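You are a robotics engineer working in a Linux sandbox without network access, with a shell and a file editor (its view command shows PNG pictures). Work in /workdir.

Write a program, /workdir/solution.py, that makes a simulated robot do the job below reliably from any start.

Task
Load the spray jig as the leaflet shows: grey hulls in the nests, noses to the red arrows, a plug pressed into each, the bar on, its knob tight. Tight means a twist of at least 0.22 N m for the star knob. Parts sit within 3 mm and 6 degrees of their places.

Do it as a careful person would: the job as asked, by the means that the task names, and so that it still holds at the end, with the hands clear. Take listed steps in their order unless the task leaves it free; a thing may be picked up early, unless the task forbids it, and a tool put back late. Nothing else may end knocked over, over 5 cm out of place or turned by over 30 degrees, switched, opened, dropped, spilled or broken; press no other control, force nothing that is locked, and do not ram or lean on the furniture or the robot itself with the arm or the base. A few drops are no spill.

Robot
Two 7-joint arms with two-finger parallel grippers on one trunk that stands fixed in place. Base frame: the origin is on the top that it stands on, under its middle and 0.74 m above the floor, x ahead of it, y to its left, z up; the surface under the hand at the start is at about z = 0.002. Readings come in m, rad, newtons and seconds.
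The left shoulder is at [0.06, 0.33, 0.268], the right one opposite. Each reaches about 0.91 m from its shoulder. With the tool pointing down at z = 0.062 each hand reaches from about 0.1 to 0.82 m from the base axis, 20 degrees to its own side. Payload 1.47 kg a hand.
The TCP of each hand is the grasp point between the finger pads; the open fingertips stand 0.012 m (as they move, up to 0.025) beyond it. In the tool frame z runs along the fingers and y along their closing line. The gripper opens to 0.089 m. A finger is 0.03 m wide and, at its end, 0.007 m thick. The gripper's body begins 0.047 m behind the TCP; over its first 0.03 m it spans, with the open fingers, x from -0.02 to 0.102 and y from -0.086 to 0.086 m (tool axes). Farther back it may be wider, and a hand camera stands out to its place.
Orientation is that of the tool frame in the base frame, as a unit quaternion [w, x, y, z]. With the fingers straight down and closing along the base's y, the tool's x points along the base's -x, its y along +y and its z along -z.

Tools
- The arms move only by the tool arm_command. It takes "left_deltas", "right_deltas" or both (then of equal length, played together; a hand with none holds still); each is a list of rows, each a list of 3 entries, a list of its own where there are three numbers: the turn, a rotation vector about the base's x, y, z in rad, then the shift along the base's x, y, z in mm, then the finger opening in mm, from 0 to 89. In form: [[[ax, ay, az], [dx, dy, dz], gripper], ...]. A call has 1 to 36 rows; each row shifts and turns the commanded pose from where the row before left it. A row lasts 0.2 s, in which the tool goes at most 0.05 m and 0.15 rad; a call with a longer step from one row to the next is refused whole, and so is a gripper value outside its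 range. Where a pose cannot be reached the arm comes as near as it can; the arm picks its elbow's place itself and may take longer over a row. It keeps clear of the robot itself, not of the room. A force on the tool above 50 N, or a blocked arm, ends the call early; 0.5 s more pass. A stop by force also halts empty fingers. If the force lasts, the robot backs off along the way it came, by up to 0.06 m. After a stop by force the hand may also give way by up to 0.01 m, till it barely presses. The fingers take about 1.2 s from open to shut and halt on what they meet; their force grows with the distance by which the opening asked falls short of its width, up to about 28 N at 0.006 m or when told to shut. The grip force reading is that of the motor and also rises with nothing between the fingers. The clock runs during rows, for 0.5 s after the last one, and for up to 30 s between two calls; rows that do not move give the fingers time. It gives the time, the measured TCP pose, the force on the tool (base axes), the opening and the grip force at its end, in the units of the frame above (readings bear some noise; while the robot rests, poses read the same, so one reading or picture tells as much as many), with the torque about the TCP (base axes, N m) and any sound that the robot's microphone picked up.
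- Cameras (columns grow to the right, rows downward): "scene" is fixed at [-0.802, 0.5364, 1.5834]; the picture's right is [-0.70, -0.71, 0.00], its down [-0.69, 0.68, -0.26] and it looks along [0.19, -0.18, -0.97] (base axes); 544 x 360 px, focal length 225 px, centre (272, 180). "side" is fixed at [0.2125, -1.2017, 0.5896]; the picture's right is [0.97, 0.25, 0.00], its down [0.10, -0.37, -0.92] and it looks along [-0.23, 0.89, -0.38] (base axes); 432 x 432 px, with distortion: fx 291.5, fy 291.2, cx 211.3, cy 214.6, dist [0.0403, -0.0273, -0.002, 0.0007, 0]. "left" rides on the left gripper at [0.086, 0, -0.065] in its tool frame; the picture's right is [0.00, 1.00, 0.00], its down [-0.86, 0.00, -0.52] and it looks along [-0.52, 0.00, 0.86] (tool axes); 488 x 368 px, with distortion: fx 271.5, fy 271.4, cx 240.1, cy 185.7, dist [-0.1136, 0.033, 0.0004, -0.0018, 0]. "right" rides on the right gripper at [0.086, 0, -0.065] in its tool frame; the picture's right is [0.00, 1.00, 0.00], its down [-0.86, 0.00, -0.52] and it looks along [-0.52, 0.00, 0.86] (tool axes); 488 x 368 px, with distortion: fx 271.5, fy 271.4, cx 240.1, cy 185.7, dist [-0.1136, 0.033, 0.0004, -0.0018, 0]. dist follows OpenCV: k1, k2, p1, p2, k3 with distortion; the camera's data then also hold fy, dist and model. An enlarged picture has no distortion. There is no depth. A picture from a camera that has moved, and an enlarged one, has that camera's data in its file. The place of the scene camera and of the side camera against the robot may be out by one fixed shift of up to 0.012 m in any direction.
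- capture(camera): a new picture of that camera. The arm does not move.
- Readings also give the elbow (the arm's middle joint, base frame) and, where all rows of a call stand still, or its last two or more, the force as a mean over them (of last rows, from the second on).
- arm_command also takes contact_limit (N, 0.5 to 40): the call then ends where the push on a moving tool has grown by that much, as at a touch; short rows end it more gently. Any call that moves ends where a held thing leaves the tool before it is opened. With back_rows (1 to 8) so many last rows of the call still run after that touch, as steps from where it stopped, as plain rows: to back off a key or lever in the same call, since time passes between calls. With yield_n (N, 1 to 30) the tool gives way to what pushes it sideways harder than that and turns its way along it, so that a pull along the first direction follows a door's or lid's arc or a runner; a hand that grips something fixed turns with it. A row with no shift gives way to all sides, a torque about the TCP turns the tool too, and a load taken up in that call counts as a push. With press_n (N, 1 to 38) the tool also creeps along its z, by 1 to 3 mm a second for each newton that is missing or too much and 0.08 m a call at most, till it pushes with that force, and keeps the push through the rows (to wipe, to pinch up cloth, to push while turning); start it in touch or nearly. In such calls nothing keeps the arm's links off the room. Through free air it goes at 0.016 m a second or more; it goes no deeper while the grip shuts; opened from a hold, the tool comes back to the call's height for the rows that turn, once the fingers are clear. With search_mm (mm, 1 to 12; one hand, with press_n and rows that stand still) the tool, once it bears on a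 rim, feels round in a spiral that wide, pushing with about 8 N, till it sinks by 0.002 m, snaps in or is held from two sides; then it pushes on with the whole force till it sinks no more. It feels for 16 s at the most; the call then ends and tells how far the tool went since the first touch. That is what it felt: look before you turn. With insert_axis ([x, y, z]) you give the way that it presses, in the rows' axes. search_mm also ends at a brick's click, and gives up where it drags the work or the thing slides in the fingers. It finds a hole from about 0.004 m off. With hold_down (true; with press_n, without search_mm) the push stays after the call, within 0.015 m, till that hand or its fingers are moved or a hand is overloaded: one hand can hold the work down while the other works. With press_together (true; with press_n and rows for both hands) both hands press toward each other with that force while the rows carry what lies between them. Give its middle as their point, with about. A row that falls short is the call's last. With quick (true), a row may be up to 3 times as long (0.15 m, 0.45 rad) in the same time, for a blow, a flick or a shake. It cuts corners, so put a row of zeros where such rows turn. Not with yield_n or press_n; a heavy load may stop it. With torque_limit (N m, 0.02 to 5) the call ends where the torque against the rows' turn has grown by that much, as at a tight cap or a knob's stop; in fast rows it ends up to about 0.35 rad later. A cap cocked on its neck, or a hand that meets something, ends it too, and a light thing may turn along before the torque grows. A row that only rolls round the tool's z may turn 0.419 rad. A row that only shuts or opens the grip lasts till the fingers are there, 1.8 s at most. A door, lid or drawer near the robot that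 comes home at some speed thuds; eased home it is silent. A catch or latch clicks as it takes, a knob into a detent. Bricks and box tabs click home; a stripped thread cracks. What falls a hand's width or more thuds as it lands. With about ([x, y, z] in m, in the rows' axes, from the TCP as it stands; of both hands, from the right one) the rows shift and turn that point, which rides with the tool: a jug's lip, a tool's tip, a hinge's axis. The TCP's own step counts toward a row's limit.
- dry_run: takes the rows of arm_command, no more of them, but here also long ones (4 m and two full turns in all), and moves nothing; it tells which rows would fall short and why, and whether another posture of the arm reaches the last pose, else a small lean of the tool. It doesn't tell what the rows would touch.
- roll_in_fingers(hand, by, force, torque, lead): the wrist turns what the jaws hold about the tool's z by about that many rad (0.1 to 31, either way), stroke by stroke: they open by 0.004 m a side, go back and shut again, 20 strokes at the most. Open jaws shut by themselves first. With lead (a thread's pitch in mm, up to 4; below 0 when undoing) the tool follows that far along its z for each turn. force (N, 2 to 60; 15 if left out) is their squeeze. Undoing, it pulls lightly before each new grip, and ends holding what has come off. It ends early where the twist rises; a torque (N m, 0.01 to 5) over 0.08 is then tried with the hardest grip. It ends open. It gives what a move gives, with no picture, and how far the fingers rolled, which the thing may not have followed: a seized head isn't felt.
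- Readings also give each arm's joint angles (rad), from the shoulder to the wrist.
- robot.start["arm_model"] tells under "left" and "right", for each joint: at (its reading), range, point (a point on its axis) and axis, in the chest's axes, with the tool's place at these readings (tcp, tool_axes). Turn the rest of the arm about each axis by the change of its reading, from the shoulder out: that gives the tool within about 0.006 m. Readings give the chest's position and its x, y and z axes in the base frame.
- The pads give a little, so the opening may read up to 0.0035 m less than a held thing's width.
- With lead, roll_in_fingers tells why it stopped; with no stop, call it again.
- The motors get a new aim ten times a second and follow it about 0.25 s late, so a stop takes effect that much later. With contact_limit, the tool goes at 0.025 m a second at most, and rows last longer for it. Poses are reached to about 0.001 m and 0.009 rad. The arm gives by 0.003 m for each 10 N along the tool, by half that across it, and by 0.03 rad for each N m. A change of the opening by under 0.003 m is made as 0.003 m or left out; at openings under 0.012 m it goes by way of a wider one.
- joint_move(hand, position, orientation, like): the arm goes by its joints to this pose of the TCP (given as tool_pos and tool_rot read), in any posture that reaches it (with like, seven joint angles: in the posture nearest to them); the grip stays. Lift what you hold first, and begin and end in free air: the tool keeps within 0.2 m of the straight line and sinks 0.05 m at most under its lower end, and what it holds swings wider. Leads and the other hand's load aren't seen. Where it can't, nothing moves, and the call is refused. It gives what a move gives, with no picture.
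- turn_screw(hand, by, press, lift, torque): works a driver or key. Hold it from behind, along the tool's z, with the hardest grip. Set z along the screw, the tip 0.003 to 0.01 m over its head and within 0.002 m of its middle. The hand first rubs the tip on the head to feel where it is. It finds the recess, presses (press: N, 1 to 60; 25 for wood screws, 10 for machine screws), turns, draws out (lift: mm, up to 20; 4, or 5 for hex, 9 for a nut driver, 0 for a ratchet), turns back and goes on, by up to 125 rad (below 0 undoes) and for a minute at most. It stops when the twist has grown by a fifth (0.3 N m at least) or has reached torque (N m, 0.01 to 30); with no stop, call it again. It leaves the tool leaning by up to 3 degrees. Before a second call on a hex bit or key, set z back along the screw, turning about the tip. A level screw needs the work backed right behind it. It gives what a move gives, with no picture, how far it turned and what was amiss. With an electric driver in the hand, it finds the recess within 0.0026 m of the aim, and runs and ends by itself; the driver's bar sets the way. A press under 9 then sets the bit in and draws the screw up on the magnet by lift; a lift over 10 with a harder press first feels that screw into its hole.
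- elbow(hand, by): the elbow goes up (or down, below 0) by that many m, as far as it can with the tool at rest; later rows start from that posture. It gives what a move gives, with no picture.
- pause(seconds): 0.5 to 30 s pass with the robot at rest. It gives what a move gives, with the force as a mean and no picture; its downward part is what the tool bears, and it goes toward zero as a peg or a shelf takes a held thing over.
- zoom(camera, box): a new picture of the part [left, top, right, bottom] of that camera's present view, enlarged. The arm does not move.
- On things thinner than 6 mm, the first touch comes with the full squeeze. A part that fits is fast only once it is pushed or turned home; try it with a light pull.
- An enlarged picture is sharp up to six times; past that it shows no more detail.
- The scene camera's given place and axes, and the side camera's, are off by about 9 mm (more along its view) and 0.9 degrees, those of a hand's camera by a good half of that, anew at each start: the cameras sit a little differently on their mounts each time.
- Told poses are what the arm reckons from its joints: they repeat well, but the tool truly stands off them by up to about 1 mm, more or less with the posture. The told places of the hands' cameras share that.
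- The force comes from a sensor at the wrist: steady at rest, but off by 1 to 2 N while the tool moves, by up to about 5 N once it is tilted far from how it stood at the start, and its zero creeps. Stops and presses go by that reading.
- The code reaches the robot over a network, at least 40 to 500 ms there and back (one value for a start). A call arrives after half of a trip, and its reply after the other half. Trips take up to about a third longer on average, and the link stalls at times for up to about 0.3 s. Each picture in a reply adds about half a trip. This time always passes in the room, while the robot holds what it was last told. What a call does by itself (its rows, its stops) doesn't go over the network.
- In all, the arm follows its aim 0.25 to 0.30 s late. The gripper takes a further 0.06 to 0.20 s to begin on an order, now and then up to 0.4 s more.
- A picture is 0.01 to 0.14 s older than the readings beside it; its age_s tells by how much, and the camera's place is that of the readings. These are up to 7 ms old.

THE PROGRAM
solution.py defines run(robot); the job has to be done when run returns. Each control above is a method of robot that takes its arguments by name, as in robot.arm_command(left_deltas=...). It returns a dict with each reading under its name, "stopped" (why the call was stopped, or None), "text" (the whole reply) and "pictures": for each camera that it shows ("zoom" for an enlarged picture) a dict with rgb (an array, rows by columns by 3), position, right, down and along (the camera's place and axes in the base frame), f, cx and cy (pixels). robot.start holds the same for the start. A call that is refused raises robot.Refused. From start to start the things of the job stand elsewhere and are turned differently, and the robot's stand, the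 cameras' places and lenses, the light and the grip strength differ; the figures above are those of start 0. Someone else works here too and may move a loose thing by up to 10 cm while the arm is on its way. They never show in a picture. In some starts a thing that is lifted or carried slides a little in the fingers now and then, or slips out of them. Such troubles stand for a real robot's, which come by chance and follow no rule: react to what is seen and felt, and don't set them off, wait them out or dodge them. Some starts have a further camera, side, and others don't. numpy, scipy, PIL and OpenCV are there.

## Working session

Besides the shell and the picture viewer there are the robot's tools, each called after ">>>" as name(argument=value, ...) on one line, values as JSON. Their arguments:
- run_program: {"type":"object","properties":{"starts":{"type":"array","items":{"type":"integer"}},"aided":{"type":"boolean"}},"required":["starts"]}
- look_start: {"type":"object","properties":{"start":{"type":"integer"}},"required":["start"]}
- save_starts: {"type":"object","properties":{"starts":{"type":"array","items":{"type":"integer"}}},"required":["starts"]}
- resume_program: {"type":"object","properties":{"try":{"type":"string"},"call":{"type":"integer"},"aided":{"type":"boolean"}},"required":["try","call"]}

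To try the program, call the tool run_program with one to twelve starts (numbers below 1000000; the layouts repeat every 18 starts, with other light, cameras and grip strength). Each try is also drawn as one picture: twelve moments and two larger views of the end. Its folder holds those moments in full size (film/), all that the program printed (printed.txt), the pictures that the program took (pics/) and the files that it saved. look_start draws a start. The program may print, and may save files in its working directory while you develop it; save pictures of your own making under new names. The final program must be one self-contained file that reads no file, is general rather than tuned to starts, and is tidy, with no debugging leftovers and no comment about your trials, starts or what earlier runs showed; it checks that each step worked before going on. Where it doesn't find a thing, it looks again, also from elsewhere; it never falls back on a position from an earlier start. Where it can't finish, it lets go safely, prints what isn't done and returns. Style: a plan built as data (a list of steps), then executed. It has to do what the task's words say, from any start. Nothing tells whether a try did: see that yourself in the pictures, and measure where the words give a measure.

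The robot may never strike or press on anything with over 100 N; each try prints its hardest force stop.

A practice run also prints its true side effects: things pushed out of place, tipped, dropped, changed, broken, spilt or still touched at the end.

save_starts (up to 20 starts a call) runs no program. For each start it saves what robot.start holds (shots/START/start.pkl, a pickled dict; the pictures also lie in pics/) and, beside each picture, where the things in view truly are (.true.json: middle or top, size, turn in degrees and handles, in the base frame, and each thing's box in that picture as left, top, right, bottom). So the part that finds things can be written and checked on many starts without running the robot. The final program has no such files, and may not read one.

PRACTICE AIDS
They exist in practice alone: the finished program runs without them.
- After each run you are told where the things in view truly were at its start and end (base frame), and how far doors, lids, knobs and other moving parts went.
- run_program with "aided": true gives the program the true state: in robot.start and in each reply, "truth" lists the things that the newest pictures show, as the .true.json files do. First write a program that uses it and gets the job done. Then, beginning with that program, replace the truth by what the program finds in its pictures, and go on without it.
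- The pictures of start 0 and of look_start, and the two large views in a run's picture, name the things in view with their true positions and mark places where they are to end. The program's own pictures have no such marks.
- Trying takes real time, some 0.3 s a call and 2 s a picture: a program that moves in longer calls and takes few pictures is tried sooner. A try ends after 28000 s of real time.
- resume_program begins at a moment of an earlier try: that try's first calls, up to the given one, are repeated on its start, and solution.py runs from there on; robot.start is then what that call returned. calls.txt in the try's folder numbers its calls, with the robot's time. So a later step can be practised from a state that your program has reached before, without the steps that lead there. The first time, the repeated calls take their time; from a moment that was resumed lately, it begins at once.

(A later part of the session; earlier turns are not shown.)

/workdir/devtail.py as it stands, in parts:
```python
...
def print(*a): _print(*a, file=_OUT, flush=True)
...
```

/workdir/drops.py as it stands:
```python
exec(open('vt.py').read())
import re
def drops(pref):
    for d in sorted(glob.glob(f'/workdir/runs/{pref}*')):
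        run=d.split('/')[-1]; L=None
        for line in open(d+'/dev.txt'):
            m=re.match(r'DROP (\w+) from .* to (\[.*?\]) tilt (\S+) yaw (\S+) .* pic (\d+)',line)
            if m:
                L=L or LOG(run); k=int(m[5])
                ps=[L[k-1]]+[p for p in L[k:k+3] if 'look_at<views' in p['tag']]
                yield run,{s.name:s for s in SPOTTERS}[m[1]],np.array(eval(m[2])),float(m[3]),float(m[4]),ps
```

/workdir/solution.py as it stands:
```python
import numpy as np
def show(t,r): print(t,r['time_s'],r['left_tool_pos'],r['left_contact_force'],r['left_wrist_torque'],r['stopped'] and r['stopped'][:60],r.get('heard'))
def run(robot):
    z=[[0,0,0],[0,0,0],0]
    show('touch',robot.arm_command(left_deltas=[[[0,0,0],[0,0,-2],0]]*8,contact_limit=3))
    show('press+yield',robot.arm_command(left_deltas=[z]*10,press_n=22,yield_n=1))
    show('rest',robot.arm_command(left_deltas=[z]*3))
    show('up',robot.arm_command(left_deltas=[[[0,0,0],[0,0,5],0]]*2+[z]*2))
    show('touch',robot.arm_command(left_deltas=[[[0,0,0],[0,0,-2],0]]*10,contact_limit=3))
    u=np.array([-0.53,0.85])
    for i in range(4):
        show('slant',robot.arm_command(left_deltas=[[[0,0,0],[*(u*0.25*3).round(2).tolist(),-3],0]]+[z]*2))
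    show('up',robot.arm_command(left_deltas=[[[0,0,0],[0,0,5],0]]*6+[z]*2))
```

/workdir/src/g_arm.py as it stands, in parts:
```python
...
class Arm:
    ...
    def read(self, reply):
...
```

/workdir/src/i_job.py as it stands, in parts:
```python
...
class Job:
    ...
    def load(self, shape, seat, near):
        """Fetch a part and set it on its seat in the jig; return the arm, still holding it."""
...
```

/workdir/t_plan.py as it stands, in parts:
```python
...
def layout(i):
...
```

```bash
cd /workdir && cat src/i_job.py devtail.py build.py
```

```text
# ---------------------------------------------------------------- the job

def calibrate(sightings, camera, jig):
    """Correct the camera's mount and the jig's pose by the arrows seen: (view, pixel, arrow)."""
    def corrected(state):
        return (camera @ frame(state[3:6], turn(*state[:3])),
                frame(jig[:3, 3] + state[6:9], turn(z=state[9]) @ jig[:3, :3]))

    def misses(state):
        mount, pose = corrected(state)
        rows = []
        for view, pixel, arrow in sightings:
            view.remount(mount)
            place = carry(pose, arrow)
            rows.append((view.cast(pixel, place[2])[0] - place)[:2] / (0.3 * MM))
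        return np.r_[np.ravel(rows), state / ([0.015] * 3 + [0.008] * 3 + [1, 1, 1 * MM, 1])]

    result = least_squares(misses, np.zeros(10), loss="soft_l1", x_scale=0.01)
    if np.median(abs(result.fun[:-10])) > 2:
        raise Trouble("the views of the arrows don't agree")
    return corrected(result.x)


class Job:
    def __init__(self, robot):
        self.robot = robot
        self.arms = left, right = Arm(robot, "left"), Arm(robot, "right")
        left.other, right.other = right, left
        self.arm = None         # the one at work; the other is parked
        self.jig = CRAMPED
        self.loose = []         # (shape, pose) of the parts that lie about
        self.seated = {}        # (shape, y) -> the part's pose in the jig's frame
        self.vacant = []        # level spots from which parts were taken
        self.lost = None        # where a part was last let go, if not on its seat

    # ------------------------------------------------------------ arms and views

    def blocks(self, but=None):
        parts = self.loose + [(shape, self.jig @ pose) for (shape, _), pose in self.seated.items()]
        bases = [column(frame(arm.shoulder * (1, 1, 0)), 0.34, 0.06) for arm in self.arms]
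        return fixtures(self.jig) + bases + [block_of(*part) for part in parts if part[1] is not but]

    def parking(self, arm):
        spot = np.array([0.35, self.jig[1, 3] + 0.43 * arm.side, 0.25])
        return stance(spot, arm.easy_yaw(spot))

    def park(self, arm):
        if apart(arm.tool[:3, 3], self.parking(arm)[:3, 3]) > 0.02:
            arm.travel([self.parking(arm)], self.blocks())

    def use(self, arm):
        if arm is not self.arm:
            self.park(arm.other)
        self.arm = arm
        return arm

    def look_at(self, arm, spot, distance, angles):
        """Take a picture of a spot from the first (swing, lean) that the arm can reach."""
        poses = [arm.outlook(spot, distance, swing * DEG, lean * DEG) for swing, lean in angles]
        self.use(arm).travel(poses, self.blocks())
        return arm.look()

    def overlook(self, arm, spot, distance):
        angles = [(swing, lean) for lean in (23, 5, -15) for swing in (0, 60, -60)]
        return self.look_at(arm, spot, distance, angles)

    # ------------------------------------------------------------ the jig

    def find_jig(self, arm):
        known = [other.jig[:3, 3] for other in self.arms if other.jig is not None]
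        for spot in known + [np.array([x, y, 0]) for x in (0.3, 0.2, 0.4) for y in (0.05, -0.15, 0.25)]:
            view = self.overlook(arm, spot, 0.38)
            if spot_jig(view):
                return view
        raise Trouble("the jig's arrows are nowhere to be seen")

    def learn_jig(self, name):
        """Look at the arrows from several sides, for the jig's pose and the camera's mount."""
        arm = next(arm for arm in self.arms if arm.name == name)
        views = [self.find_jig(arm)]
        self.jig = jig = spot_jig(views[0])[0]
        for y, swing, lean, distance in ((0.08, -90, 15, 0.24), (0, 0, 0, 0.2), (-0.08, 90, 15, 0.24)):
            angles = [(swing, lean), (0.6 * swing, lean), (0.6 * swing, -10)]
            views.append(self.look_at(arm, carry(jig, (0.053, y * arm.side, PLATE)), distance, angles))
        sightings = []
        for view in views:
            for seen in spot_arrows(view):
                gaps = np.linalg.norm(carry(jig, ARROWS) - seen, axis=1)
                if gaps.min() < 0.025:
                    sightings.append((view, view.project(seen), ARROWS[gaps.argmin()]))
        if len(sightings) < 10:
            raise Trouble("too few of the arrows were seen")
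        arm.camera, arm.jig = calibrate(sightings, arm.camera, jig)
        self.jig = arm.jig
        plate = views[0].sample(views[0].rgb, carry(arm.jig, box((-0.03, 0, 0.03), NESTS, [PLATE]))[None])
        arm.gains = arm.gains * CREAM / np.median(plate[0], axis=0)

    # ------------------------------------------------------------ finding and picking up

    def is_loose(self, shape, pose, view):
        """False for what is in its place already, and for the pictures on the leaflet."""
        middle = carry(pose, shape.middle)
        x, y, _ = carry(np.linalg.inv(self.jig), middle)
        if x < LEAFLET - 0.015 and abs(y) < 0.29 or x < LEAFLET - 0.12:
            return False
        if clearances(middle[None], MAST)[0] < 0.012:
            return False
        seats = [carry(self.jig @ seat, shape.middle)
                 for (other, _), seat in self.seated.items() if other is shape]
        return all(apart(view.cast(view.project(middle), seat[2])[0], seat) > 0.015 for seat in seats)

    def survey(self, view):
        """Bring the list of loose parts up to date with a view."""
        self.loose = [part for part in self.loose if not view.shows(part[1][:3, 3])[0]]
        for shape in SPOTTERS:
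            found = [pose for pose in sight(shape, view) if self.is_loose(shape, pose, view)]
            self.loose += [(shape, pose) for pose in found]

    def search(self, shape, near):
        """Look about, nearest places first, for loose parts of a shape."""
        spots = sorted(carry(self.jig, LOOKOUTS), key=lambda spot: apart(spot, near))
        for spot in ([] if self.lost is None else [self.lost]) + spots:
            arm = min(self.arms, key=lambda arm: apart(arm.shoulder, spot) - 0.1 * (arm is self.arm))
            view = self.overlook(arm, spot, 0.34)
            self.survey(view)
            found = [pose for kind, pose in self.loose if kind is shape and view.shows(pose[:3, 3])[0]]
            if found:
                return found
        raise Trouble(f"no loose {shape.name} is to be seen")

    def placings(self, arm, shape, grip, pose):
        """The poses of the tool that bring a part so gripped to a pose, handiest first."""
        blocks, opening = self.blocks(), HOLDS[shape].width + 0.011
        tools = [pose @ np.linalg.inv(grip) for pose in alike(shape, pose)]
        for tool in sorted(tools, key=lambda tool: abs(arm.linkage.twist(tool))):
            if elbow_room(tool, opening, blocks) > 1 * MM and arm.posture(tool, blocks) is not None:
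                yield tool

    def can_seat(self, arm, shape, grip, seat):
        return (tilt(grip) > np.pi - HOLDS[shape].lean
                and any(True for _ in self.placings(arm, shape, grip, self.jig @ seat)))

    def choose(self, shape, parts, seat):
        """The handiest (arm, part, grasp), counting what it takes to seat the part after it."""
        options = [(grasp.cost + (arm.linkage.twist(grasp.tool) / 2.2) ** 4 + 0.3 * (arm is not self.arm)
                    + 4 * apart(arm.shoulder, part[:3, 3]), arm, part, grasp)
                   for part in parts for grasp in grasps(shape, part) for arm in self.arms]
        parked = {arm: arm.links(arm.linkage.solve(self.parking(arm))) for arm in self.arms}
        least, best = np.inf, None
        for cost, arm, part, grasp in sorted(options, key=lambda option: option[0]):
            if cost >= least:
                break
            blocks = self.blocks(but=part) + parked[arm.other]
            room = min(elbow_room(raised(grasp.tool, z), grasp.opening, blocks) for z in (0, 0.03, 0.06))
            cost += max(0, 4 * MM - room) / MM
            if cost < least and room > -2 * MM and all(
                    arm.posture(raised(grasp.tool, z), blocks) is not None for z in (0, 0.075)):
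                cost += 4 * (not self.can_seat(arm, shape, np.linalg.inv(grasp.tool) @ part, seat))
                if cost < least and arm.route(grasp.tool, blocks):
                    least, best = cost, (arm, part, grasp)
        if best is None:
            raise Trouble(f"the {shape.name} is out of reach")
        return best

    def track(self, shape, part, views):
        """Refine a part's pose with a further view, which has to show it where it was."""
        moved = fit(shape, part, views[-1:], lying(shape))
        if agreement(shape, moved, views[-1]) < 0.6 or apart(moved[:3, 3], part[:3, 3]) > 5 * MM:
            raise Trouble(f"the {shape.name} has been moved")
        return fit(shape, part, views, lying(shape))

    def pick(self, shape, seat, near):
        """Find a part and take it. It is looked at anew each time the hand has come nearer."""
        arm, own, grasp = self.choose(shape, self.search(shape, near), seat)
        grip = np.linalg.inv(grasp.tool) @ own
        self.lost = own[:3, 3]
        self.use(arm).set_fingers(grasp.opening)
        arm.travel([grasp.tool], self.blocks())
        views = [arm.look()]
        part = self.track(shape, fit(shape, own, views, lying(shape), reach=6 * MM), views)
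        top = carry(part, shape.points)[:, 2].max()
        arm.follow(arm.aloft(part @ np.linalg.inv(grip), max(top + 0.01, 0.035)))
        views.append(arm.look())
        part = self.track(shape, part, views)
        if arm.feel(part @ np.linalg.inv(grip), 5)["stopped"]:
            raise Trouble(f"the fingers met something beside the {shape.name}")
        views.append(arm.look())
        part = self.track(shape, part, views)
        arm.set_fingers(0)
        if abs(arm.opening - HOLDS[shape].width) > 5 * MM:
            raise Trouble(f"the fingers did not shut on the {shape.name}")
        self.loose = [other for other in self.loose if other[1] is not own]
        self.vacant.append(part)
        arm.held, arm.grip = shape, centred(shape, np.linalg.inv(arm.tool) @ part)
        arm.follow(arm.aloft(arm.tool))
        self.regard(arm)
        return arm

    def regard(self, arm):
        """Look at the held part, and take note if it has slid in the fingers."""
        shape, view = arm.held, arm.look()
        was = arm.tool @ arm.grip
        slack = (1 * MM, 0.5 * MM, 5 * MM, 0.005, 0.05, 0.01 * bool(shape.period))
        now = fit(shape, was, [view], slack, turn(z=heading(arm.tool[:3, 1]) + np.pi / 2))
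        before, after = (agreement(shape, pose, view) for pose in (was, now))
        moved = np.linalg.norm(carry(now, shape.points) - carry(was, shape.points), axis=1).max()
        if moved > 1.2 * MM and after > before + 0.15:
            arm.grip = np.linalg.inv(arm.tool) @ now
            print("      SLID", _show(was), _show(now), before, after)

    # ------------------------------------------------------------ putting down

    def release(self, arm):
        arm.held = None
        arm.set_fingers(arm.opening + 0.011)
        arm.follow(arm.aloft(arm.tool))

    def bring(self, arm, poses):
        """Carry the held part above the first of these poses that can be reached; return it."""
        tools = (tool for pose in poses for tool in self.placings(arm, arm.held, arm.grip, pose))
        pose = arm.travel(tools, self.blocks()) @ arm.grip
        self.regard(arm)
        return pose

    def touch_down(self, arm, pose, free):
        """Lower the held part onto a pose, by feel from `free` above it; how far short it stops."""
        arm.follow(raised(pose, free) @ np.linalg.inv(arm.grip))
        arm.feel(raised(pose, -4 * MM) @ np.linalg.inv(arm.grip), 4, 2 * MM)
        self.regard(arm)
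        return (arm.tool @ arm.grip - pose)[2, 3]

    def insert(self, arm, seat):
        """Set the held part on its seat, feeling for the way in wherever it catches."""
        seating = SEATINGS[arm.held]
        pose = self.bring(arm, [arm.jig @ seat])
        short = self.touch_down(arm, pose, seating.free)
        for depth, moves in seating.stages:
            tries = (pose @ move for pose, move in product([pose], moves))
            while short > depth:
                pose = next(tries, None)
                if pose is None:
                    raise Trouble(f"the {arm.held.name} does not go onto its seat")
                arm.follow(raised(arm.aim, 2 * MM))
                short = self.touch_down(arm, pose, short + 2 * MM)

    def put_aside(self, arm):
        """Set the held part down where it is easy to take it anew."""
        shape, blocks = arm.held, self.blocks()
        spots = [spot for spot in self.vacant if clearances(carry(spot, shape.cloud), blocks).min() > 0.015]
        spots.sort(key=lambda spot: abs(apart(spot[:3, 3], arm.shoulder) - 0.32))
        pose = self.bring(arm, spots)
        arm.follow(raised(pose, 0.035) @ np.linalg.inv(arm.grip))
        arm.feel(raised(pose, -6 * MM) @ np.linalg.inv(arm.grip), 4, 3 * MM)
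        self.lost = pose[:3, 3]
        self.release(arm)

    def load(self, shape, seat, near):
        """Fetch a part and set it on its seat in the jig; return the arm, still holding it."""
        for _ in range(3):
            arm = self.pick(shape, seat, carry(self.jig, near))
            if self.can_seat(arm, shape, arm.grip, seat):
                self.insert(arm, seat)
                self.lost = arm.tool[:3, 3] * (1, 1, 0)
                return arm
            self.put_aside(arm)
        raise Trouble(f"no grasp brings the {shape.name} to its seat")

    def inspect(self, arm, shape, seat):
        """Check in a picture from above that a part is on its seat."""
        view = arm.look()
        hits, area = tally(shape, arm.jig @ seat, [view], [evidence(shape, view, [])])
        print("      FILL", shape.name, hits / area)

    def prod(self, arm, spot, force):
        """Push down on a spot with the shut fingertips; how far above it they stop, and the sound."""
        arm.set_fingers(0)
        spot = spot + UP * fingertip(0)
        tool = arm.travel([stance(spot, arm.easy_yaw(spot) + swing) for swing in (0, 1, -1)], self.blocks())
        arm.follow(raised(tool, 10 * MM))
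        reply = arm.feel(raised(tool, -10 * MM), force, 1 * MM)
        height = (arm.tool - tool)[2, 3]
        arm.follow(arm.aloft(tool))
        print("      PROD", height, reply.get("heard"))
        return height, reply.get("heard", "")

    def note(self, shape, seat):
        self.seated[shape, round(seat[1, 3], 2)], self.lost = seat, None

    # ------------------------------------------------------------ the steps

    def nest_hull(self, y):
        seat = frame((0, y, PLATE))
        arm = self.load(HULL, seat, (-0.05, np.sign(y) * 0.35, 0))
        self.release(arm)
        view = arm.look()
        pose = fit(HULL, arm.jig @ seat, [view], (5 * MM, 5 * MM, 0, 0, 0, 0.1))
        if agreement(HULL, pose, view) < 0.6 or apart(pose[:3, 3], carry(arm.jig, seat[:3, 3])) > 3.5 * MM:
            raise Trouble("the hull is not in its nest")
        self.note(HULL, np.linalg.inv(arm.jig) @ pose)

    def press_plug(self, y):
        seat = frame((self.seated[HULL, round(y, 2)][0, 3], y, 0.0242))
        arm = self.load(PLUG, raised(seat, 1.4 * MM), (0.05, np.sign(y) * 0.35, 0))
        self.release(arm)
        for force in (22, 32):
            height, sound = self.prod(arm, carry(arm.jig @ seat, UP * PLUG.size[2]), force)
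            if "snap" in sound:
                break
        else:
            if abs(height) > 1.5 * MM:
                raise Trouble("the plug has not gone home")
        self.note(PLUG, seat)

    def lay_bar(self):
        seat = frame((0, 0, 0.043), turn(z=np.pi / 2))
        arm = self.load(BAR, seat, (-0.13, 0, 0))
        self.release(arm)
        self.inspect(arm, BAR, seat)
        self.note(BAR, seat)

    def screw_knob(self):
        seat = frame((0, 0, 0.055))
        arm = self.load(KNOB, raised(seat, 7 * MM), (0.15, 0, 0))
        arm.held = None
        for _ in range(5):
            reply = arm.read(self.robot.roll_in_fingers(hand=arm.name, by=25, force=15, torque=0.32, lead=1.25))
            if reply["stopped"] and reply["fingers rolled"] < 0.3:
                break
        arm.asked, arm.aim = arm.opening, arm.tool
        arm.follow(arm.aloft(arm.tool))
        self.inspect(arm, KNOB, seat)
        self.prod(arm, carry(arm.jig @ seat, UP * KNOB.size[2]), 4)
        self.note(KNOB, seat)

    def clear_hands(self):
        for arm in self.arms:
            self.park(arm)

    def recover(self, trouble):
        arm = self.arm
        if isinstance(trouble, Dropped):
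            self.lost = arm.tool[:3, 3] * (1, 1, 0)
        if arm.held:
            arm.follow(arm.aloft(arm.tool))
            self.put_aside(arm)
        elif arm.asked == 0 and arm.opening > 5 * MM:
            self.release(arm)
        arm.follow(arm.aloft(arm.tool))


def centred(shape, grip):
    """A grip after the fingers have shut, which centre the part and square it to the pads."""
    side = np.array([0, np.sign(grip[1, 1]), 0])
    grip = frame(grip[:3, 3], turn(*np.cross(grip[:3, 1], side)) @ grip[:3, :3])
    grip[1, 3] = 0
    return grip


Step = namedtuple("Step", "goal action arguments")
PLAN = ([Step(f"jig located with the {name} camera", Job.learn_jig, (name,)) for name in ("right", "left")]
        + [Step(f"hull in nest {n + 1}", Job.nest_hull, (NESTS[n],)) for n in (1, 0, 2, 3)]
        + [Step(f"plug in hull {n + 1}", Job.press_plug, (NESTS[n],)) for n in (2, 3, 1, 0)]
        + [Step("bar on its posts", Job.lay_bar, ()),
           Step("knob tight", Job.screw_knob, ()),
           Step("hands clear", Job.clear_hands, ())])


def run(robot):
    job = Job(robot)
    for index, step in enumerate(PLAN):
        for _ in range(5):
            try:
                step.action(job, *step.arguments)
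                print("done:", step.goal)
                break
            except Trouble as trouble:
                print(f"{step.goal}: {trouble}")
                try:
                    job.recover(trouble)
                except Trouble as again:
                    print("recover:", again)
        else:
            print("Not done:", "; ".join(step.goal for step in PLAN[index:]))
            return


# ======== development wrapper
import pickle as _pk, time as _tm, traceback as _tb, sys as _sys
np.set_printoptions(precision=4, suppress=True, linewidth=200)
_run = run
_print = print
_OUT = open("dev.txt", "w")
def print(*a): _print(*a, file=_OUT, flush=True)
_LOG = []
_ST = {"n": 0, "truth": None, "t": 0}
def attitude(tool): return Rotation.from_matrix(tool[:3, :3] @ DOWN).as_euler('ZYX')
def _show(pose):
    return f"[{pose[0,3]*1000:.1f} {pose[1,3]*1000:.1f} {pose[2,3]*1000:.1f}] yaw {np.degrees(heading(pose[:3,0])):.1f} up({np.degrees(pose[0,2]):.1f},{np.degrees(pose[1,2]):.1f},{pose[2,2]:.2f})"
def _where():
    f = _sys._getframe(2); out = []
    while f:
        if f.f_code.co_name not in ("_w", "run", "<module>", "command", "call", "<lambda>", "<listcomp>", "<genexpr>") and f.f_code.co_filename == _where.__code__.co_filename: out.append(f.f_code.co_name)
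        f = f.f_back
    return "<".join(out[:4])
class _Proxy:
    def __init__(s, r): s._r = r; s.start = r.start; s.Refused = r.Refused
    def __getattr__(s, k):
        f = getattr(s._r, k)
        def call(**a):
            _ST["n"] += 1
            try: r = f(**a)
            except Exception as e:
                print(f"   #{_ST['n']} {k} REFUSED {e}"); raise
            if k == "dry_run":
                if "every row is in reach" not in r["text"]: print(f"   #{_ST['n']} dry {list(a)[0][:1]} {_where()}: {r['text'][:230]!r}")
                return r
            h = a.get("hand") or a.get("camera") or ("left" if "left_deltas" in a else "right")
            _ST["t"] = r.get("time_s", _ST["t"])
            if k in ("capture", "zoom"):
                p = dict(list(r["pictures"].values())[0]); p["rgb"] = cv2.imencode(".png", np.asarray(p["rgb"], np.uint8))[1]
                arm = [x for x in _ST["job"].arms if x.name == h][0]
                p.update(cam=h, n=_ST["n"], tag=_where(), truth=r.get("truth"), tool=arm.tool, opening=arm.opening, camera=arm.camera, gains=arm.gains, jig=arm.jig, held=arm.held and arm.held.name, grip=arm.grip)
                _LOG.append(p); _ST["truth"] = r.get("truth")
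                ex = ""
                if arm.held and r.get("truth"):
                    c = [x for x in r["truth"] if x["name"].endswith(arm.held.name)]
                    if c:
                        kk = min(c, key=lambda x: np.linalg.norm(np.array(x["centre"]) - arm.tool[:3, 3]))
                        ex = f"HELD {arm.held.name} {(carry(np.linalg.inv(arm.tool), kk['centre'])*1000).round(1)} tilt {kk.get('tilt')} dyaw {np.degrees(wrap(kk['yaw']*DEG-heading(arm.tool[:3,1]))):.0f}"
                print(f"   #{_ST['n']} pic{len(_LOG)-1} {h[0]} {_where()} {ex}")
            else:
                q = r[h + "_tool_rot"]; at = np.degrees(attitude(frame(axes=Rotation.from_quat([*q[1:], q[0]]).as_matrix()))).round(1)
                ex = {x: y for x, y in r.items() if x in ("heard", "fingers rolled", "strokes", "stops so far")}
                st = r["stopped"] and ("TOUCH" if "as much as was asked" in r["stopped"] else r["stopped"])
                print(f"   #{_ST['n']} {r['time_s']:.0f}s {h[0]} {_where()} {(np.array(r[h+'_tool_pos'])*1000).round(1)} {at} q{np.round(r[h+'_joint angles'],2)} E{(np.array(r[h+'_elbow'])*1000).round().astype(int)} F{r[h+'_contact_force']} w{r[h+'_gripper_width']*1000:.1f} {st or ''} {ex or ''}")
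            return r
        return call
def _truth(shape, pose):
    T = _ST["truth"]
    if not T: return ""
    if isinstance(T, dict): T = T.get("things", [])
    c = [x for x in T if x["name"].endswith(shape.name)]
    if not c: return ""
    m = carry(pose, shape.middle + (0.001 * (shape is HULL), 0, 0))
    k = min(c, key=lambda x: np.linalg.norm(np.array(x["centre"]) - m))
    return f" | true {k['centre']} yaw {k['yaw']} tilt {k.get('tilt')} err {((m - k['centre'])*1000).round(1)}"
_fit = fit
def fit(shape, pose, views, *a, **k):
    out = _fit(shape, pose, views, *a, **k)
    w = _sys._getframe(1).f_code.co_name
    if w not in ("sight", "<listcomp>", "_quiet"):
        print(f"      fit {w} {shape.name} x{len(views)} {_show(out)} moved {((out-pose)[:3,3]*1000).round(1)} agree {[round(float(agreement(shape,out,v)),2) for v in views]}{_truth(shape,out)}")
    return out
_sight = sight
def sight(shape, view, *a, **k):
    out = list(_sight(shape, view, *a, **k))
    for p in out: print(f"      sight {shape.name} {_show(p)} agree {agreement(shape,p,view):.2f}{_truth(shape,p)}")
    return out
_cal = calibrate
def calibrate(s, c, j):
    m, jig = _cal(s, c, j); e = []
    for view, pixel, arrow in s:
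        view.remount(m); pl = carry(jig, arrow); e.append(np.linalg.norm(view.cast(pixel, pl[2])[0] - pl) * 1000)
    print("      CAL", (m[:3,3] * 1000).round(1), (Rotation.from_matrix(c[:3,:3].T@m[:3,:3]).as_rotvec()*1000).round(1), _show(jig), "res", np.round(e, 1))
    return m, jig
_init = Job.__init__
def _w(s, r): _init(s, r); _ST["job"] = s
Job.__init__ = _w
def run(robot):
    t = _tm.time(); c = _tm.process_time()
    try:
        if "_before" in globals(): _before(robot)
        _run(_Proxy(robot))
    except Exception: _ST["crash"] = 1; print("CRASH", _tb.format_exc())
    finally:
        _pk.dump(_LOG, open("log.pkl", "wb"))
        end = ("CRASHED" if _ST.get("crash") else "") + f" END real {_tm.time()-t:.0f}s cpu {_tm.process_time()-c:.0f}s robot {_ST['t']:.0f}s calls {_ST['n']} pics {len(_LOG)}"
        print(end); _print(end)
import glob,sys
s='\n\n'.join(open(f).read().strip('\n')+'\n' for f in sorted(glob.glob('/workdir/src/[a-z]_*.py')))
if 'final' not in sys.argv:
    s+=open('/workdir/devtail.py').read()
    for x in sys.argv[1:]: s+='\n'+open('/workdir/'+x).read()
compile(s,'solution.py','exec')
open('/workdir/solution.py','w').write(s)
print(len(s.splitlines()),'lines')
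```

```bash
cd /workdir && cat t_plan.py t_tum.py vt.py L S; ls; ls runs 2>/dev/null | tail -20
```

```text
from vt import *
import json,sys,time
class Refused(Exception): pass
class Fake:
    Refused=Refused
    def __init__(s,start): s.start=start; s.state=dict(start); s.log=[]
    def put(s,h,pose,angles=None):
        x,y,z,w=Rotation.from_matrix(pose[:3,:3]).as_quat()
        s.state[h+'_tool_pos']=pose[:3,3].tolist(); s.state[h+'_tool_rot']=[w,x,y,z]
        if angles is None: angles=Linkage(s.start,h).solve(pose)
        if angles is None: s.log.append('NOPOSTURE'); 
        else: s.state[h+'_joint angles']=list(angles)
        s.state['stopped']=None
        return dict(s.state)
    def pause(s,seconds): return dict(s.state)
    def joint_move(s,hand,position,orientation,like):
        w,x,y,z=orientation
        return s.put(hand,frame(position,Rotation.from_quat([x,y,z,w]).as_matrix()),like)
    def arm_command(s,left_deltas=None,right_deltas=None,**k):
        h='left' if left_deltas else 'right'; w,x,y,z=s.state[h+'_tool_rot']
        p=frame(s.state[h+'_tool_pos'],Rotation.from_quat([x,y,z,w]).as_matrix())
        for r,d,g in left_deltas or right_deltas: p=frame(p[:3,3]+np.array(d)*MM,turn(*r)@p[:3,:3])
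        s.state[h+'_gripper_width']=g*MM
        return s.put(h,p)
def layout(i):
    T={}
    for f in glob.glob(f'shots/{i}/pics/*.true.json'):
        for x in json.load(open(f))['things']: T[x['name'],tuple(x['centre'])]=x
    parts=[]
    for x in T.values():
        for sh in SPOTTERS:
            if x['name'].endswith(sh.name):
                yaw=(x['yaw']-90*(sh is HULL))*DEG
                parts.append((sh,frame(x['centre'],turn(z=yaw))@frame(-sh.middle+(0.004*(sh is HULL),0,0))))
    for x in T.values():
        if 'tray' in x['name']:
            for sh,yy in ((PLUG,-0.075),(HULL,0.0445)):
                for xx in (-0.041,0.041):
                    p=frame((*x['centre'][:2],0.006),turn(z=x['yaw']*DEG))@frame((xx,yy,0),turn(z=-np.pi/2))
                    if all(apart(p[:3,3],q[:3,3])>0.03 for k,q in parts): parts.append((sh,p)); print('  added',sh.name,p[:2,3])
    lf=[x for x in T.values() if x['name']=='leaflet'][0]['centre']
    return parts,frame((0.315 if lf[0]<0.625 else 0.365,[6,1,-4,1,1,-4,-4,1,1,11,-4,1,-4,16,-4,-4,-4,6][i]/100,0),turn(z=np.pi))
def play(i):
    S=pickle.load(open(f'shots/{i}/start.pkl','rb')); R=Fake(S); job=Job(R)
    parts,jig=layout(i); out=[]
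    job.use(job.arms[1]); job.overlook=None
    job.jig=jig; job.loose=list(parts)
    for a in job.arms: a.jig=jig
    job.use(job.arms[0])
    seq=[(HULL,frame((0,NESTS[n],PLATE))) for n in (1,0,2,3)]+[(PLUG,frame((0,NESTS[n],0.0256))) for n in (2,3,1,0)]+[(BAR,frame((0,0,0.043),turn(z=np.pi/2))),(KNOB,frame((0,0,0.062)))]
    for sh,seat in seq:
        c=[p for k,p in job.loose if k is sh]; y=seat[1,3]
        if y: c=[p for p in c if (carry(np.linalg.inv(jig),p[:3,3])[1]>0)==(y>0)] or c
        if not c: out.append('none'); continue
        st='choose'; t=time.process_time()
        try:
            arm,own,g=job.choose(sh,c,seat); st='travel'
            job.use(arm).set_fingers(g.opening); arm.travel([g.tool],job.blocks()); arm.follow(g.tool); arm.set_fingers(HOLDS[sh].width)
            job.loose=[o for o in job.loose if o[1] is not own]; arm.held,arm.grip=sh,np.linalg.inv(g.tool)@own
            arm.follow(arm.aloft(arm.tool)); job.regard=lambda a:None; st='bring'
            ok=job.can_seat(arm,sh,arm.grip,seat)
            if ok:
                pose=job.bring(arm,[jig@seat]); arm.follow(pose@np.linalg.inv(arm.grip))
            job.release(arm)
            out.append(f"{sh.name[0]}{arm.name[0]}{g.cost:.1f}{'' if ok else '!REGRASP'}{'' if time.process_time()-t<2 else f'({time.process_time()-t:.0f}s)'}")
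        except Trouble as e:
            out.append(f"\n   FAIL {sh.name} {st} {e} {[(p[:2,3]*1000).round() for p in c]} seat {carry(jig,seat[:3,3])[:2]}\n  ")
            for a in job.arms: a.held=None
            job.loose=[o for o in job.loose if o[1] is not c[0]] if st!='bring' else job.loose
        job.seated[sh,round(y,2)]=seat
    print(i,jig[:2,3],' '.join(out),R.log)
    return job
if __name__=='__main__':
    for i in map(int,sys.argv[1:] or range(18)): play(i)
exec(open('drops.py').read())
import sys,time
which=sys.argv[1]; ims=[]
for pref in ('025','026'):
  for run,shape,c,t,yaw,ps in drops(pref):
    if shape.name!=which: continue
    t0=time.process_time()
    vs=[mkview(p) for p in ps]; jig=ps[0]['jig']
    oth=[]
    if shape is PLUG: oth=[(jig@frame(a),[ring(0.012,0,8)]) for a in ARROWS]
    oth+=[(b.pose,[box(*zip(np.array(b.low)-b.radius,np.array(b.high)+b.radius))]) for b in MAST]
    ev=[evidence(shape,v,oth) for v in vs]
    bs=[(b,spot_blobs.score) for b in spot_blobs(shape,vs[0],ev[0]) if (q:=carry(np.linalg.inv(jig),b[:3,3]))[0]>LEAFLET-0.015 and b[0,3]>-0.03 and abs(q[1])<0.58]; bl=[b for b,_ in bs]
    T=[np.array(x['centre']) for x in ps[0]['truth'] if x['name'].endswith(shape.name)]
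    tag=' '.join(f"{sc:.2f}{'*' if min(apart(vs[0].cast(vs[0].project(carry(b,shape.middle)),u[2])[0],u) for u in T)<0.03 else ''}" for b,sc in bs[:8])
    d=[apart(vs[0].cast(vs[0].project(carry(b,shape.middle)),c[2])[0],c) for b in bl]
    ntrue=sum(x['name'].endswith(shape.name) for x in ps[0]['truth'])
    if not bl or min(d)>0.04: print(run,which,t,'NO BLOB',np.round(d,3)); continue
    k=int(np.argmin(d))
    use=[0,2,3] if len(vs)==4 else list(range(len(vs)))
    pose=resolve(shape,bl[k],[vs[i] for i in use],[ev[i] for i in use]); fill=resolve.merit
    if pose is None: print(run,t,'REJECTED',fill,tag); continue
    print(run[-2:],f"true tilt {t:4.0f} z {c[2]*1000:.0f} | est {tilt(pose)/DEG:4.0f} err {((carry(pose,shape.middle)-c)*1000).round(1)} fill {fill:.2f} cpu {time.process_time()-t0:.0f} {tag}")
    for i in use[1:]:
        v=vs[i]; im=draw(v,[],sc=2); cs,_=cv2.findContours(cv2.resize(v.cover(pose,shape.solids),None,fx=2,fy=2),cv2.RETR_LIST,cv2.CHAIN_APPROX_SIMPLE); cv2.drawContours(im,cs,-1,(255,255,0),1)
        cc=v.project(c)*2; w={'hull':340,'bar':700}.get(which,150); im=cv2.resize(cv2.getRectSubPix(im,(w,w),(float(cc[0]),float(cc[1]))),(170,170),interpolation=cv2.INTER_AREA); cv2.putText(im,f"{run[-2:]} {t:.0f}>{tilt(pose)/DEG:.0f}",(3,14),0,0.45,(255,255,0),1); ims.append(im)
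sheet(ims,8,f'a_{which}.png')
import pickle,glob
for f in sorted(glob.glob('/workdir/src/[a-z]_*.py')): exec(compile(open(f).read(),f,'exec'))
np.set_printoptions(precision=4,suppress=True,linewidth=170)
def mkview(p,d=np.zeros(6)):
    if 'camera' in p:
        q=dict(p); q['rgb']=cv2.imdecode(p['rgb'],1); return View(q,p['tool'],p['opening'],p['camera'],p['gains'])
    r=p['read'];h=p['cam'];q=r[h+'_tool_rot']
    tool=frame(r[h+'_tool_pos'],Rotation.from_quat([*q[1:],q[0]]).as_matrix())
    told=frame(p['position'],Rotation.from_matrix(np.column_stack([p['right'],p['down'],p['along']])).as_matrix())
    return View(p,tool,r[h+'_gripper_width'],np.linalg.inv(tool)@told@frame(d[3:],turn(*d[:3])))
def LOG(run):
    L=pickle.load(open(glob.glob(f'/workdir/runs/{run}*/log.pkl')[0],'rb'))
    if 'gains' not in L[0]:
        for cam in ('left','right'):
            ps=[p for p in L if p['cam']==cam]; jig=[q['jig'] for q in L if q['cam']==cam and q['jig'] is not None]
            if not jig: continue
            ps[0]['gains']=np.ones(3); v=mkview(ps[0])
            g=CREAM/np.median(v.sample(v.rgb,carry(jig[0],box(np.linspace(-0.03,0.03,5),NESTS,[PLATE]))[None])[0],axis=0)
            for p in ps: p['gains']=g
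    return L
def draw(view,items=(),sc=2,crop=None,text=''):
    im=cv2.resize(view.rgb,None,fx=sc,fy=sc,interpolation=cv2.INTER_CUBIC).clip(0,255).astype(np.uint8)
    cs,_=cv2.findContours(cv2.resize(view.free,None,fx=sc,fy=sc).astype(np.uint8),cv2.RETR_LIST,cv2.CHAIN_APPROX_SIMPLE); cv2.drawContours(im,cs,-1,(0,160,160),1)
    for shape,pose in items:
        P,N,o,_,f=measure_all(shape,pose,[view],2*MM)
        for uv,oo,ff in zip(view.project(P),o,f):
            c=(0,255,0) if ff and abs(oo)<0.6*MM else (255,0,255)
            cv2.circle(im,tuple(((uv+.5)*sc-.5).round().astype(int)),1,c,-1)
    if crop is not None:
        c=(view.project(np.array(crop[0]))*sc).astype(int); w=crop[1]
        im=cv2.getRectSubPix(im,(w,w),(float(c[0]),float(c[1])))
    cv2.putText(im,text,(3,14),0,0.45,(255,255,0),1)
    return im
def sheet(ims,cols,out='a.png'):
    h=max(i.shape[0] for i in ims);w=max(i.shape[1] for i in ims)
    ims=[np.pad(i,((0,h-i.shape[0]),(0,w-i.shape[1]),(0,0))) for i in ims]
    while len(ims)%cols: ims.append(ims[0]*0)
    cv2.imwrite('/workdir/'+out,np.vstack([np.hstack(ims[i:i+cols]) for i in range(0,len(ims),cols)])[:,:,::-1])
def show(pose): 
    return f"{(pose[:3,3]*1000).round(1)} yaw {np.degrees(heading(pose[:3,0])):.1f} up {np.degrees(pose[:2,2]).round(1)}"
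#!/bin/bash
# compact log: L run from to
sed -E 's/ q\[[^]]*\] E\[[^]]*\]//; s/ +/ /g; s/up\(0.0,0.0,1.00\) //; s/\[ /[/g' runs/$1*/dev.txt | sed -n "${2:-1},${3:-\$}p" | cut -c1-${W:-210}
#!/bin/bash
# summary of a run
for d in runs/$1_*; do echo "== $d $(tail -1 $d/dev.txt)"; grep -v "^ " $d/dev.txt | grep -v "^$" | grep -v "^done" | cut -c1-150; grep -c SLID $d/dev.txt | sed 's/^/   SLID /' | grep -v " 0"; done
L
S
a.png
a_bar.png
a_hull.png
a_knob.png
a_plug.png
b.png
build.py
d0.npy
dev.py
devtail.py
drops.py
ed.py
geo.py
m1.png
m2.png
mont.py
o1.txt
o2.txt
old
pics
pm.py
runs
shots
solution.py
src
start0
t1.py
t2.py
t_ba.py
t_cal.py
t_d.py
t_f.py
t_j.py
t_list.py
t_m.py
t_mont.py
t_n.py
t_or.py
t_plan.py
t_tum.py
t_w.py
vt.py
x1.py
x2.py
x3.py
x4.py
x_drop.py
025_start7
025_start8
026_start10
026_start11
026_start12
026_start9
027_start19
028_start26
028_start27
028_start28
028_start29
028_start30
028_start31
028_start32
028_start33
028_start34
028_start35
028_start36
028_start37
029_start28
```

View /workdir/start0/pics/000_scene.png

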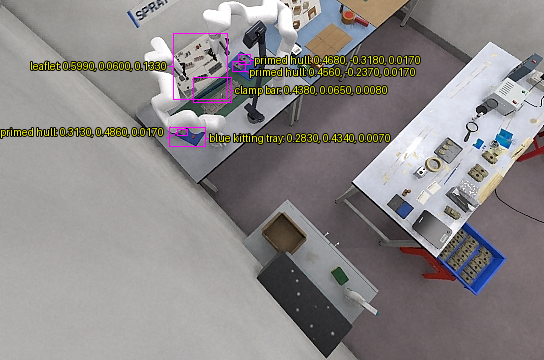

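```bash
cd /workdir && ls runs/027_start19 runs/027_start19/film | head -40; cat > t_lay.py <<'E'
exec(open('t_plan.py').read().split("def play")[0])
import io,contextlib
for i in range(18):
    with contextlib.redirect_stdout(io.StringIO()): parts,jig=layout(i)
    inv=np.linalg.inv(jig)
    print(i,jig[:2,3],' '.join(f"{s.name[0]}({p[0,3]*100:.0f},{(p[1,3]-jig[1,3])*100:.0f})" for s,p in sorted(parts,key=lambda x:(x[0].name,x[1][1,3]))))
E
python3 t_lay.py; python3 - <<'E'
import json,glob
T={}
for f in glob.glob('/workdir/shots/3/pics/*.true.json'):
    for x in json.load(open(f))['things']: T[x['name'],tuple(x['centre'])]=x
for x in T.values(): print(x['name'],x['centre'],x.get('size'),x['yaw'])
E
```

```text
runs/027_start19:
calls.txt
dev.txt
film
film.png
log.pkl
pics
printed.txt
solution.py

runs/027_start19/film:
00_0s.png
01_29s.png
02_54s.png
03_76s.png
04_98s.png
05_128s.png
06_170s.png
07_216s.png
08_270s.png
09_336s.png
10_417s.png
11_610s.png
0 [0.315 0.06 ] b(44,1) h(46,-38) h(46,-30) h(33,35) h(30,42) k(16,-18) p(35,-40) p(34,-31) p(22,31) p(20,39)
1 [0.315 0.01 ] b(46,-1) h(39,-38) h(39,-30) h(33,28) h(36,36) k(2,-19) p(28,-40) p(26,-32) p(23,33) p(26,40)
2 [ 0.365 -0.04 ] b(48,-7) h(34,-40) h(35,-31) h(39,32) h(36,39) k(22,6) p(23,-41) p(22,-33) p(29,27) p(26,35)
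3 [0.365 0.01 ] b(51,3) h(36,-37) h(36,-28) h(33,30) h(34,38) k(18,5) p(25,-39) p(24,-30) p(22,31) p(23,39)
4 [0.315 0.01 ] b(45,-2) h(35,-41) h(38,-33) h(33,31) h(34,39) k(19,-15) p(24,-39) p(25,-31) p(22,32) p(23,41)
5 [ 0.365 -0.04 ] b(50,-4) h(38,-42) h(40,-33) h(36,33) h(36,41) k(12,7) p(26,-41) p(27,-33) p(25,32) p(25,41)
6 [ 0.365 -0.04 ] b(46,-2) h(30,-39) h(33,-31) h(42,29) h(41,37) k(19,-9) p(19,-38) p(20,-29) p(31,27) p(30,36)
7 [0.365 0.01 ] b(50,-1) h(34,-40) h(37,-32) h(36,34) h(33,41) k(20,-5) p(23,-37) p(25,-29) p(26,29) p(23,37)
8 [0.365 0.01 ] b(48,-2) h(41,-41) h(44,-33) h(49,33) h(46,41) k(16,-4) p(30,-39) p(31,-31) p(38,30) p(36,38)
9 [0.365 0.11 ] b(48,3) h(47,-37) h(49,-29) h(33,29) h(31,37) k(11,-13) p(36,-37) p(36,-29) p(22,27) p(20,35)
10 [ 0.365 -0.04 ] b(48,2) h(35,-36) h(36,-27) h(40,32) h(38,40) k(24,5) p(24,-37) p(23,-29) p(29,29) p(27,37)
11 [0.365 0.01 ] b(50,6) h(41,-42) h(45,-35) h(30,31) h(33,39) k(18,-24) p(30,-38) p(33,-30) p(20,34) p(22,42)
12 [ 0.365 -0.04 ] b(47,-2) h(29,-42) h(34,-35) h(37,34) h(34,42) k(21,-5) p(19,-37) p(22,-30) p(27,30) p(24,38)
13 [0.365 0.16 ] b(49,9) h(40,-40) h(41,-31) h(31,33) h(28,40) k(14,-7) p(28,-40) p(28,-32) p(20,29) p(17,37)
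14 [ 0.365 -0.04 ] b(51,1) h(34,-37) h(34,-29) h(50,32) h(47,40) k(16,-13) p(24,-40) p(21,-32) p(39,29) p(37,37)
15 [ 0.365 -0.04 ] b(48,-3) h(31,-38) h(32,-29) h(35,33) h(32,40) k(25,-18) p(20,-38) p(19,-30) p(26,27) p(22,34)
16 [ 0.365 -0.04 ] b(48,-2) h(46,-36) h(48,-28) h(38,34) h(35,42) k(18,13) p(35,-36) p(35,-28) p(27,30) p(24,38)
17 [0.365 0.06 ] b(49,3) h(40,-41) h(42,-33) h(33,33) h(29,40) k(23,14) p(29,-40) p(30,-32) p(23,28) p(20,35)
primed hull [0.348, 0.384, 0.017] [0.05, 0.104, 0.022] -97.0
primed hull [0.335, 0.304, 0.017] [0.05, 0.104, 0.022] -102.0
primed hull [0.355, -0.275, 0.017] [0.05, 0.104, 0.022] 102.0
primed hull [0.369, -0.356, 0.017] [0.05, 0.104, 0.022] -82.0
clamp bar [0.51, 0.041, 0.008] [0.36, 0.02, 0.012] -91.0
masking plug [0.23, 0.404, 0.015] [0.026, 0.026, 0.018] -99.0
masking plug [0.217, 0.323, 0.015] [0.026, 0.026, 0.018] -99.0
masking plug [0.237, -0.295, 0.015] [0.026, 0.026, 0.018] -80.0
masking plug [0.251, -0.376, 0.015] [0.026, 0.026, 0.018] -80.0
star knob [0.178, 0.058, 0.011] [0.037, 0.032, 0.021] 75.0
leaflet [0.643, -0.027, 0.133] [0.42, 0.193, 0.265] -88.0
blue kitting tray [0.318, -0.323, 0.007] [0.19, 0.26, 0.011] -80.0
blue kitting tray [0.297, 0.351, 0.007] [0.19, 0.26, 0.011] -99.0
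```

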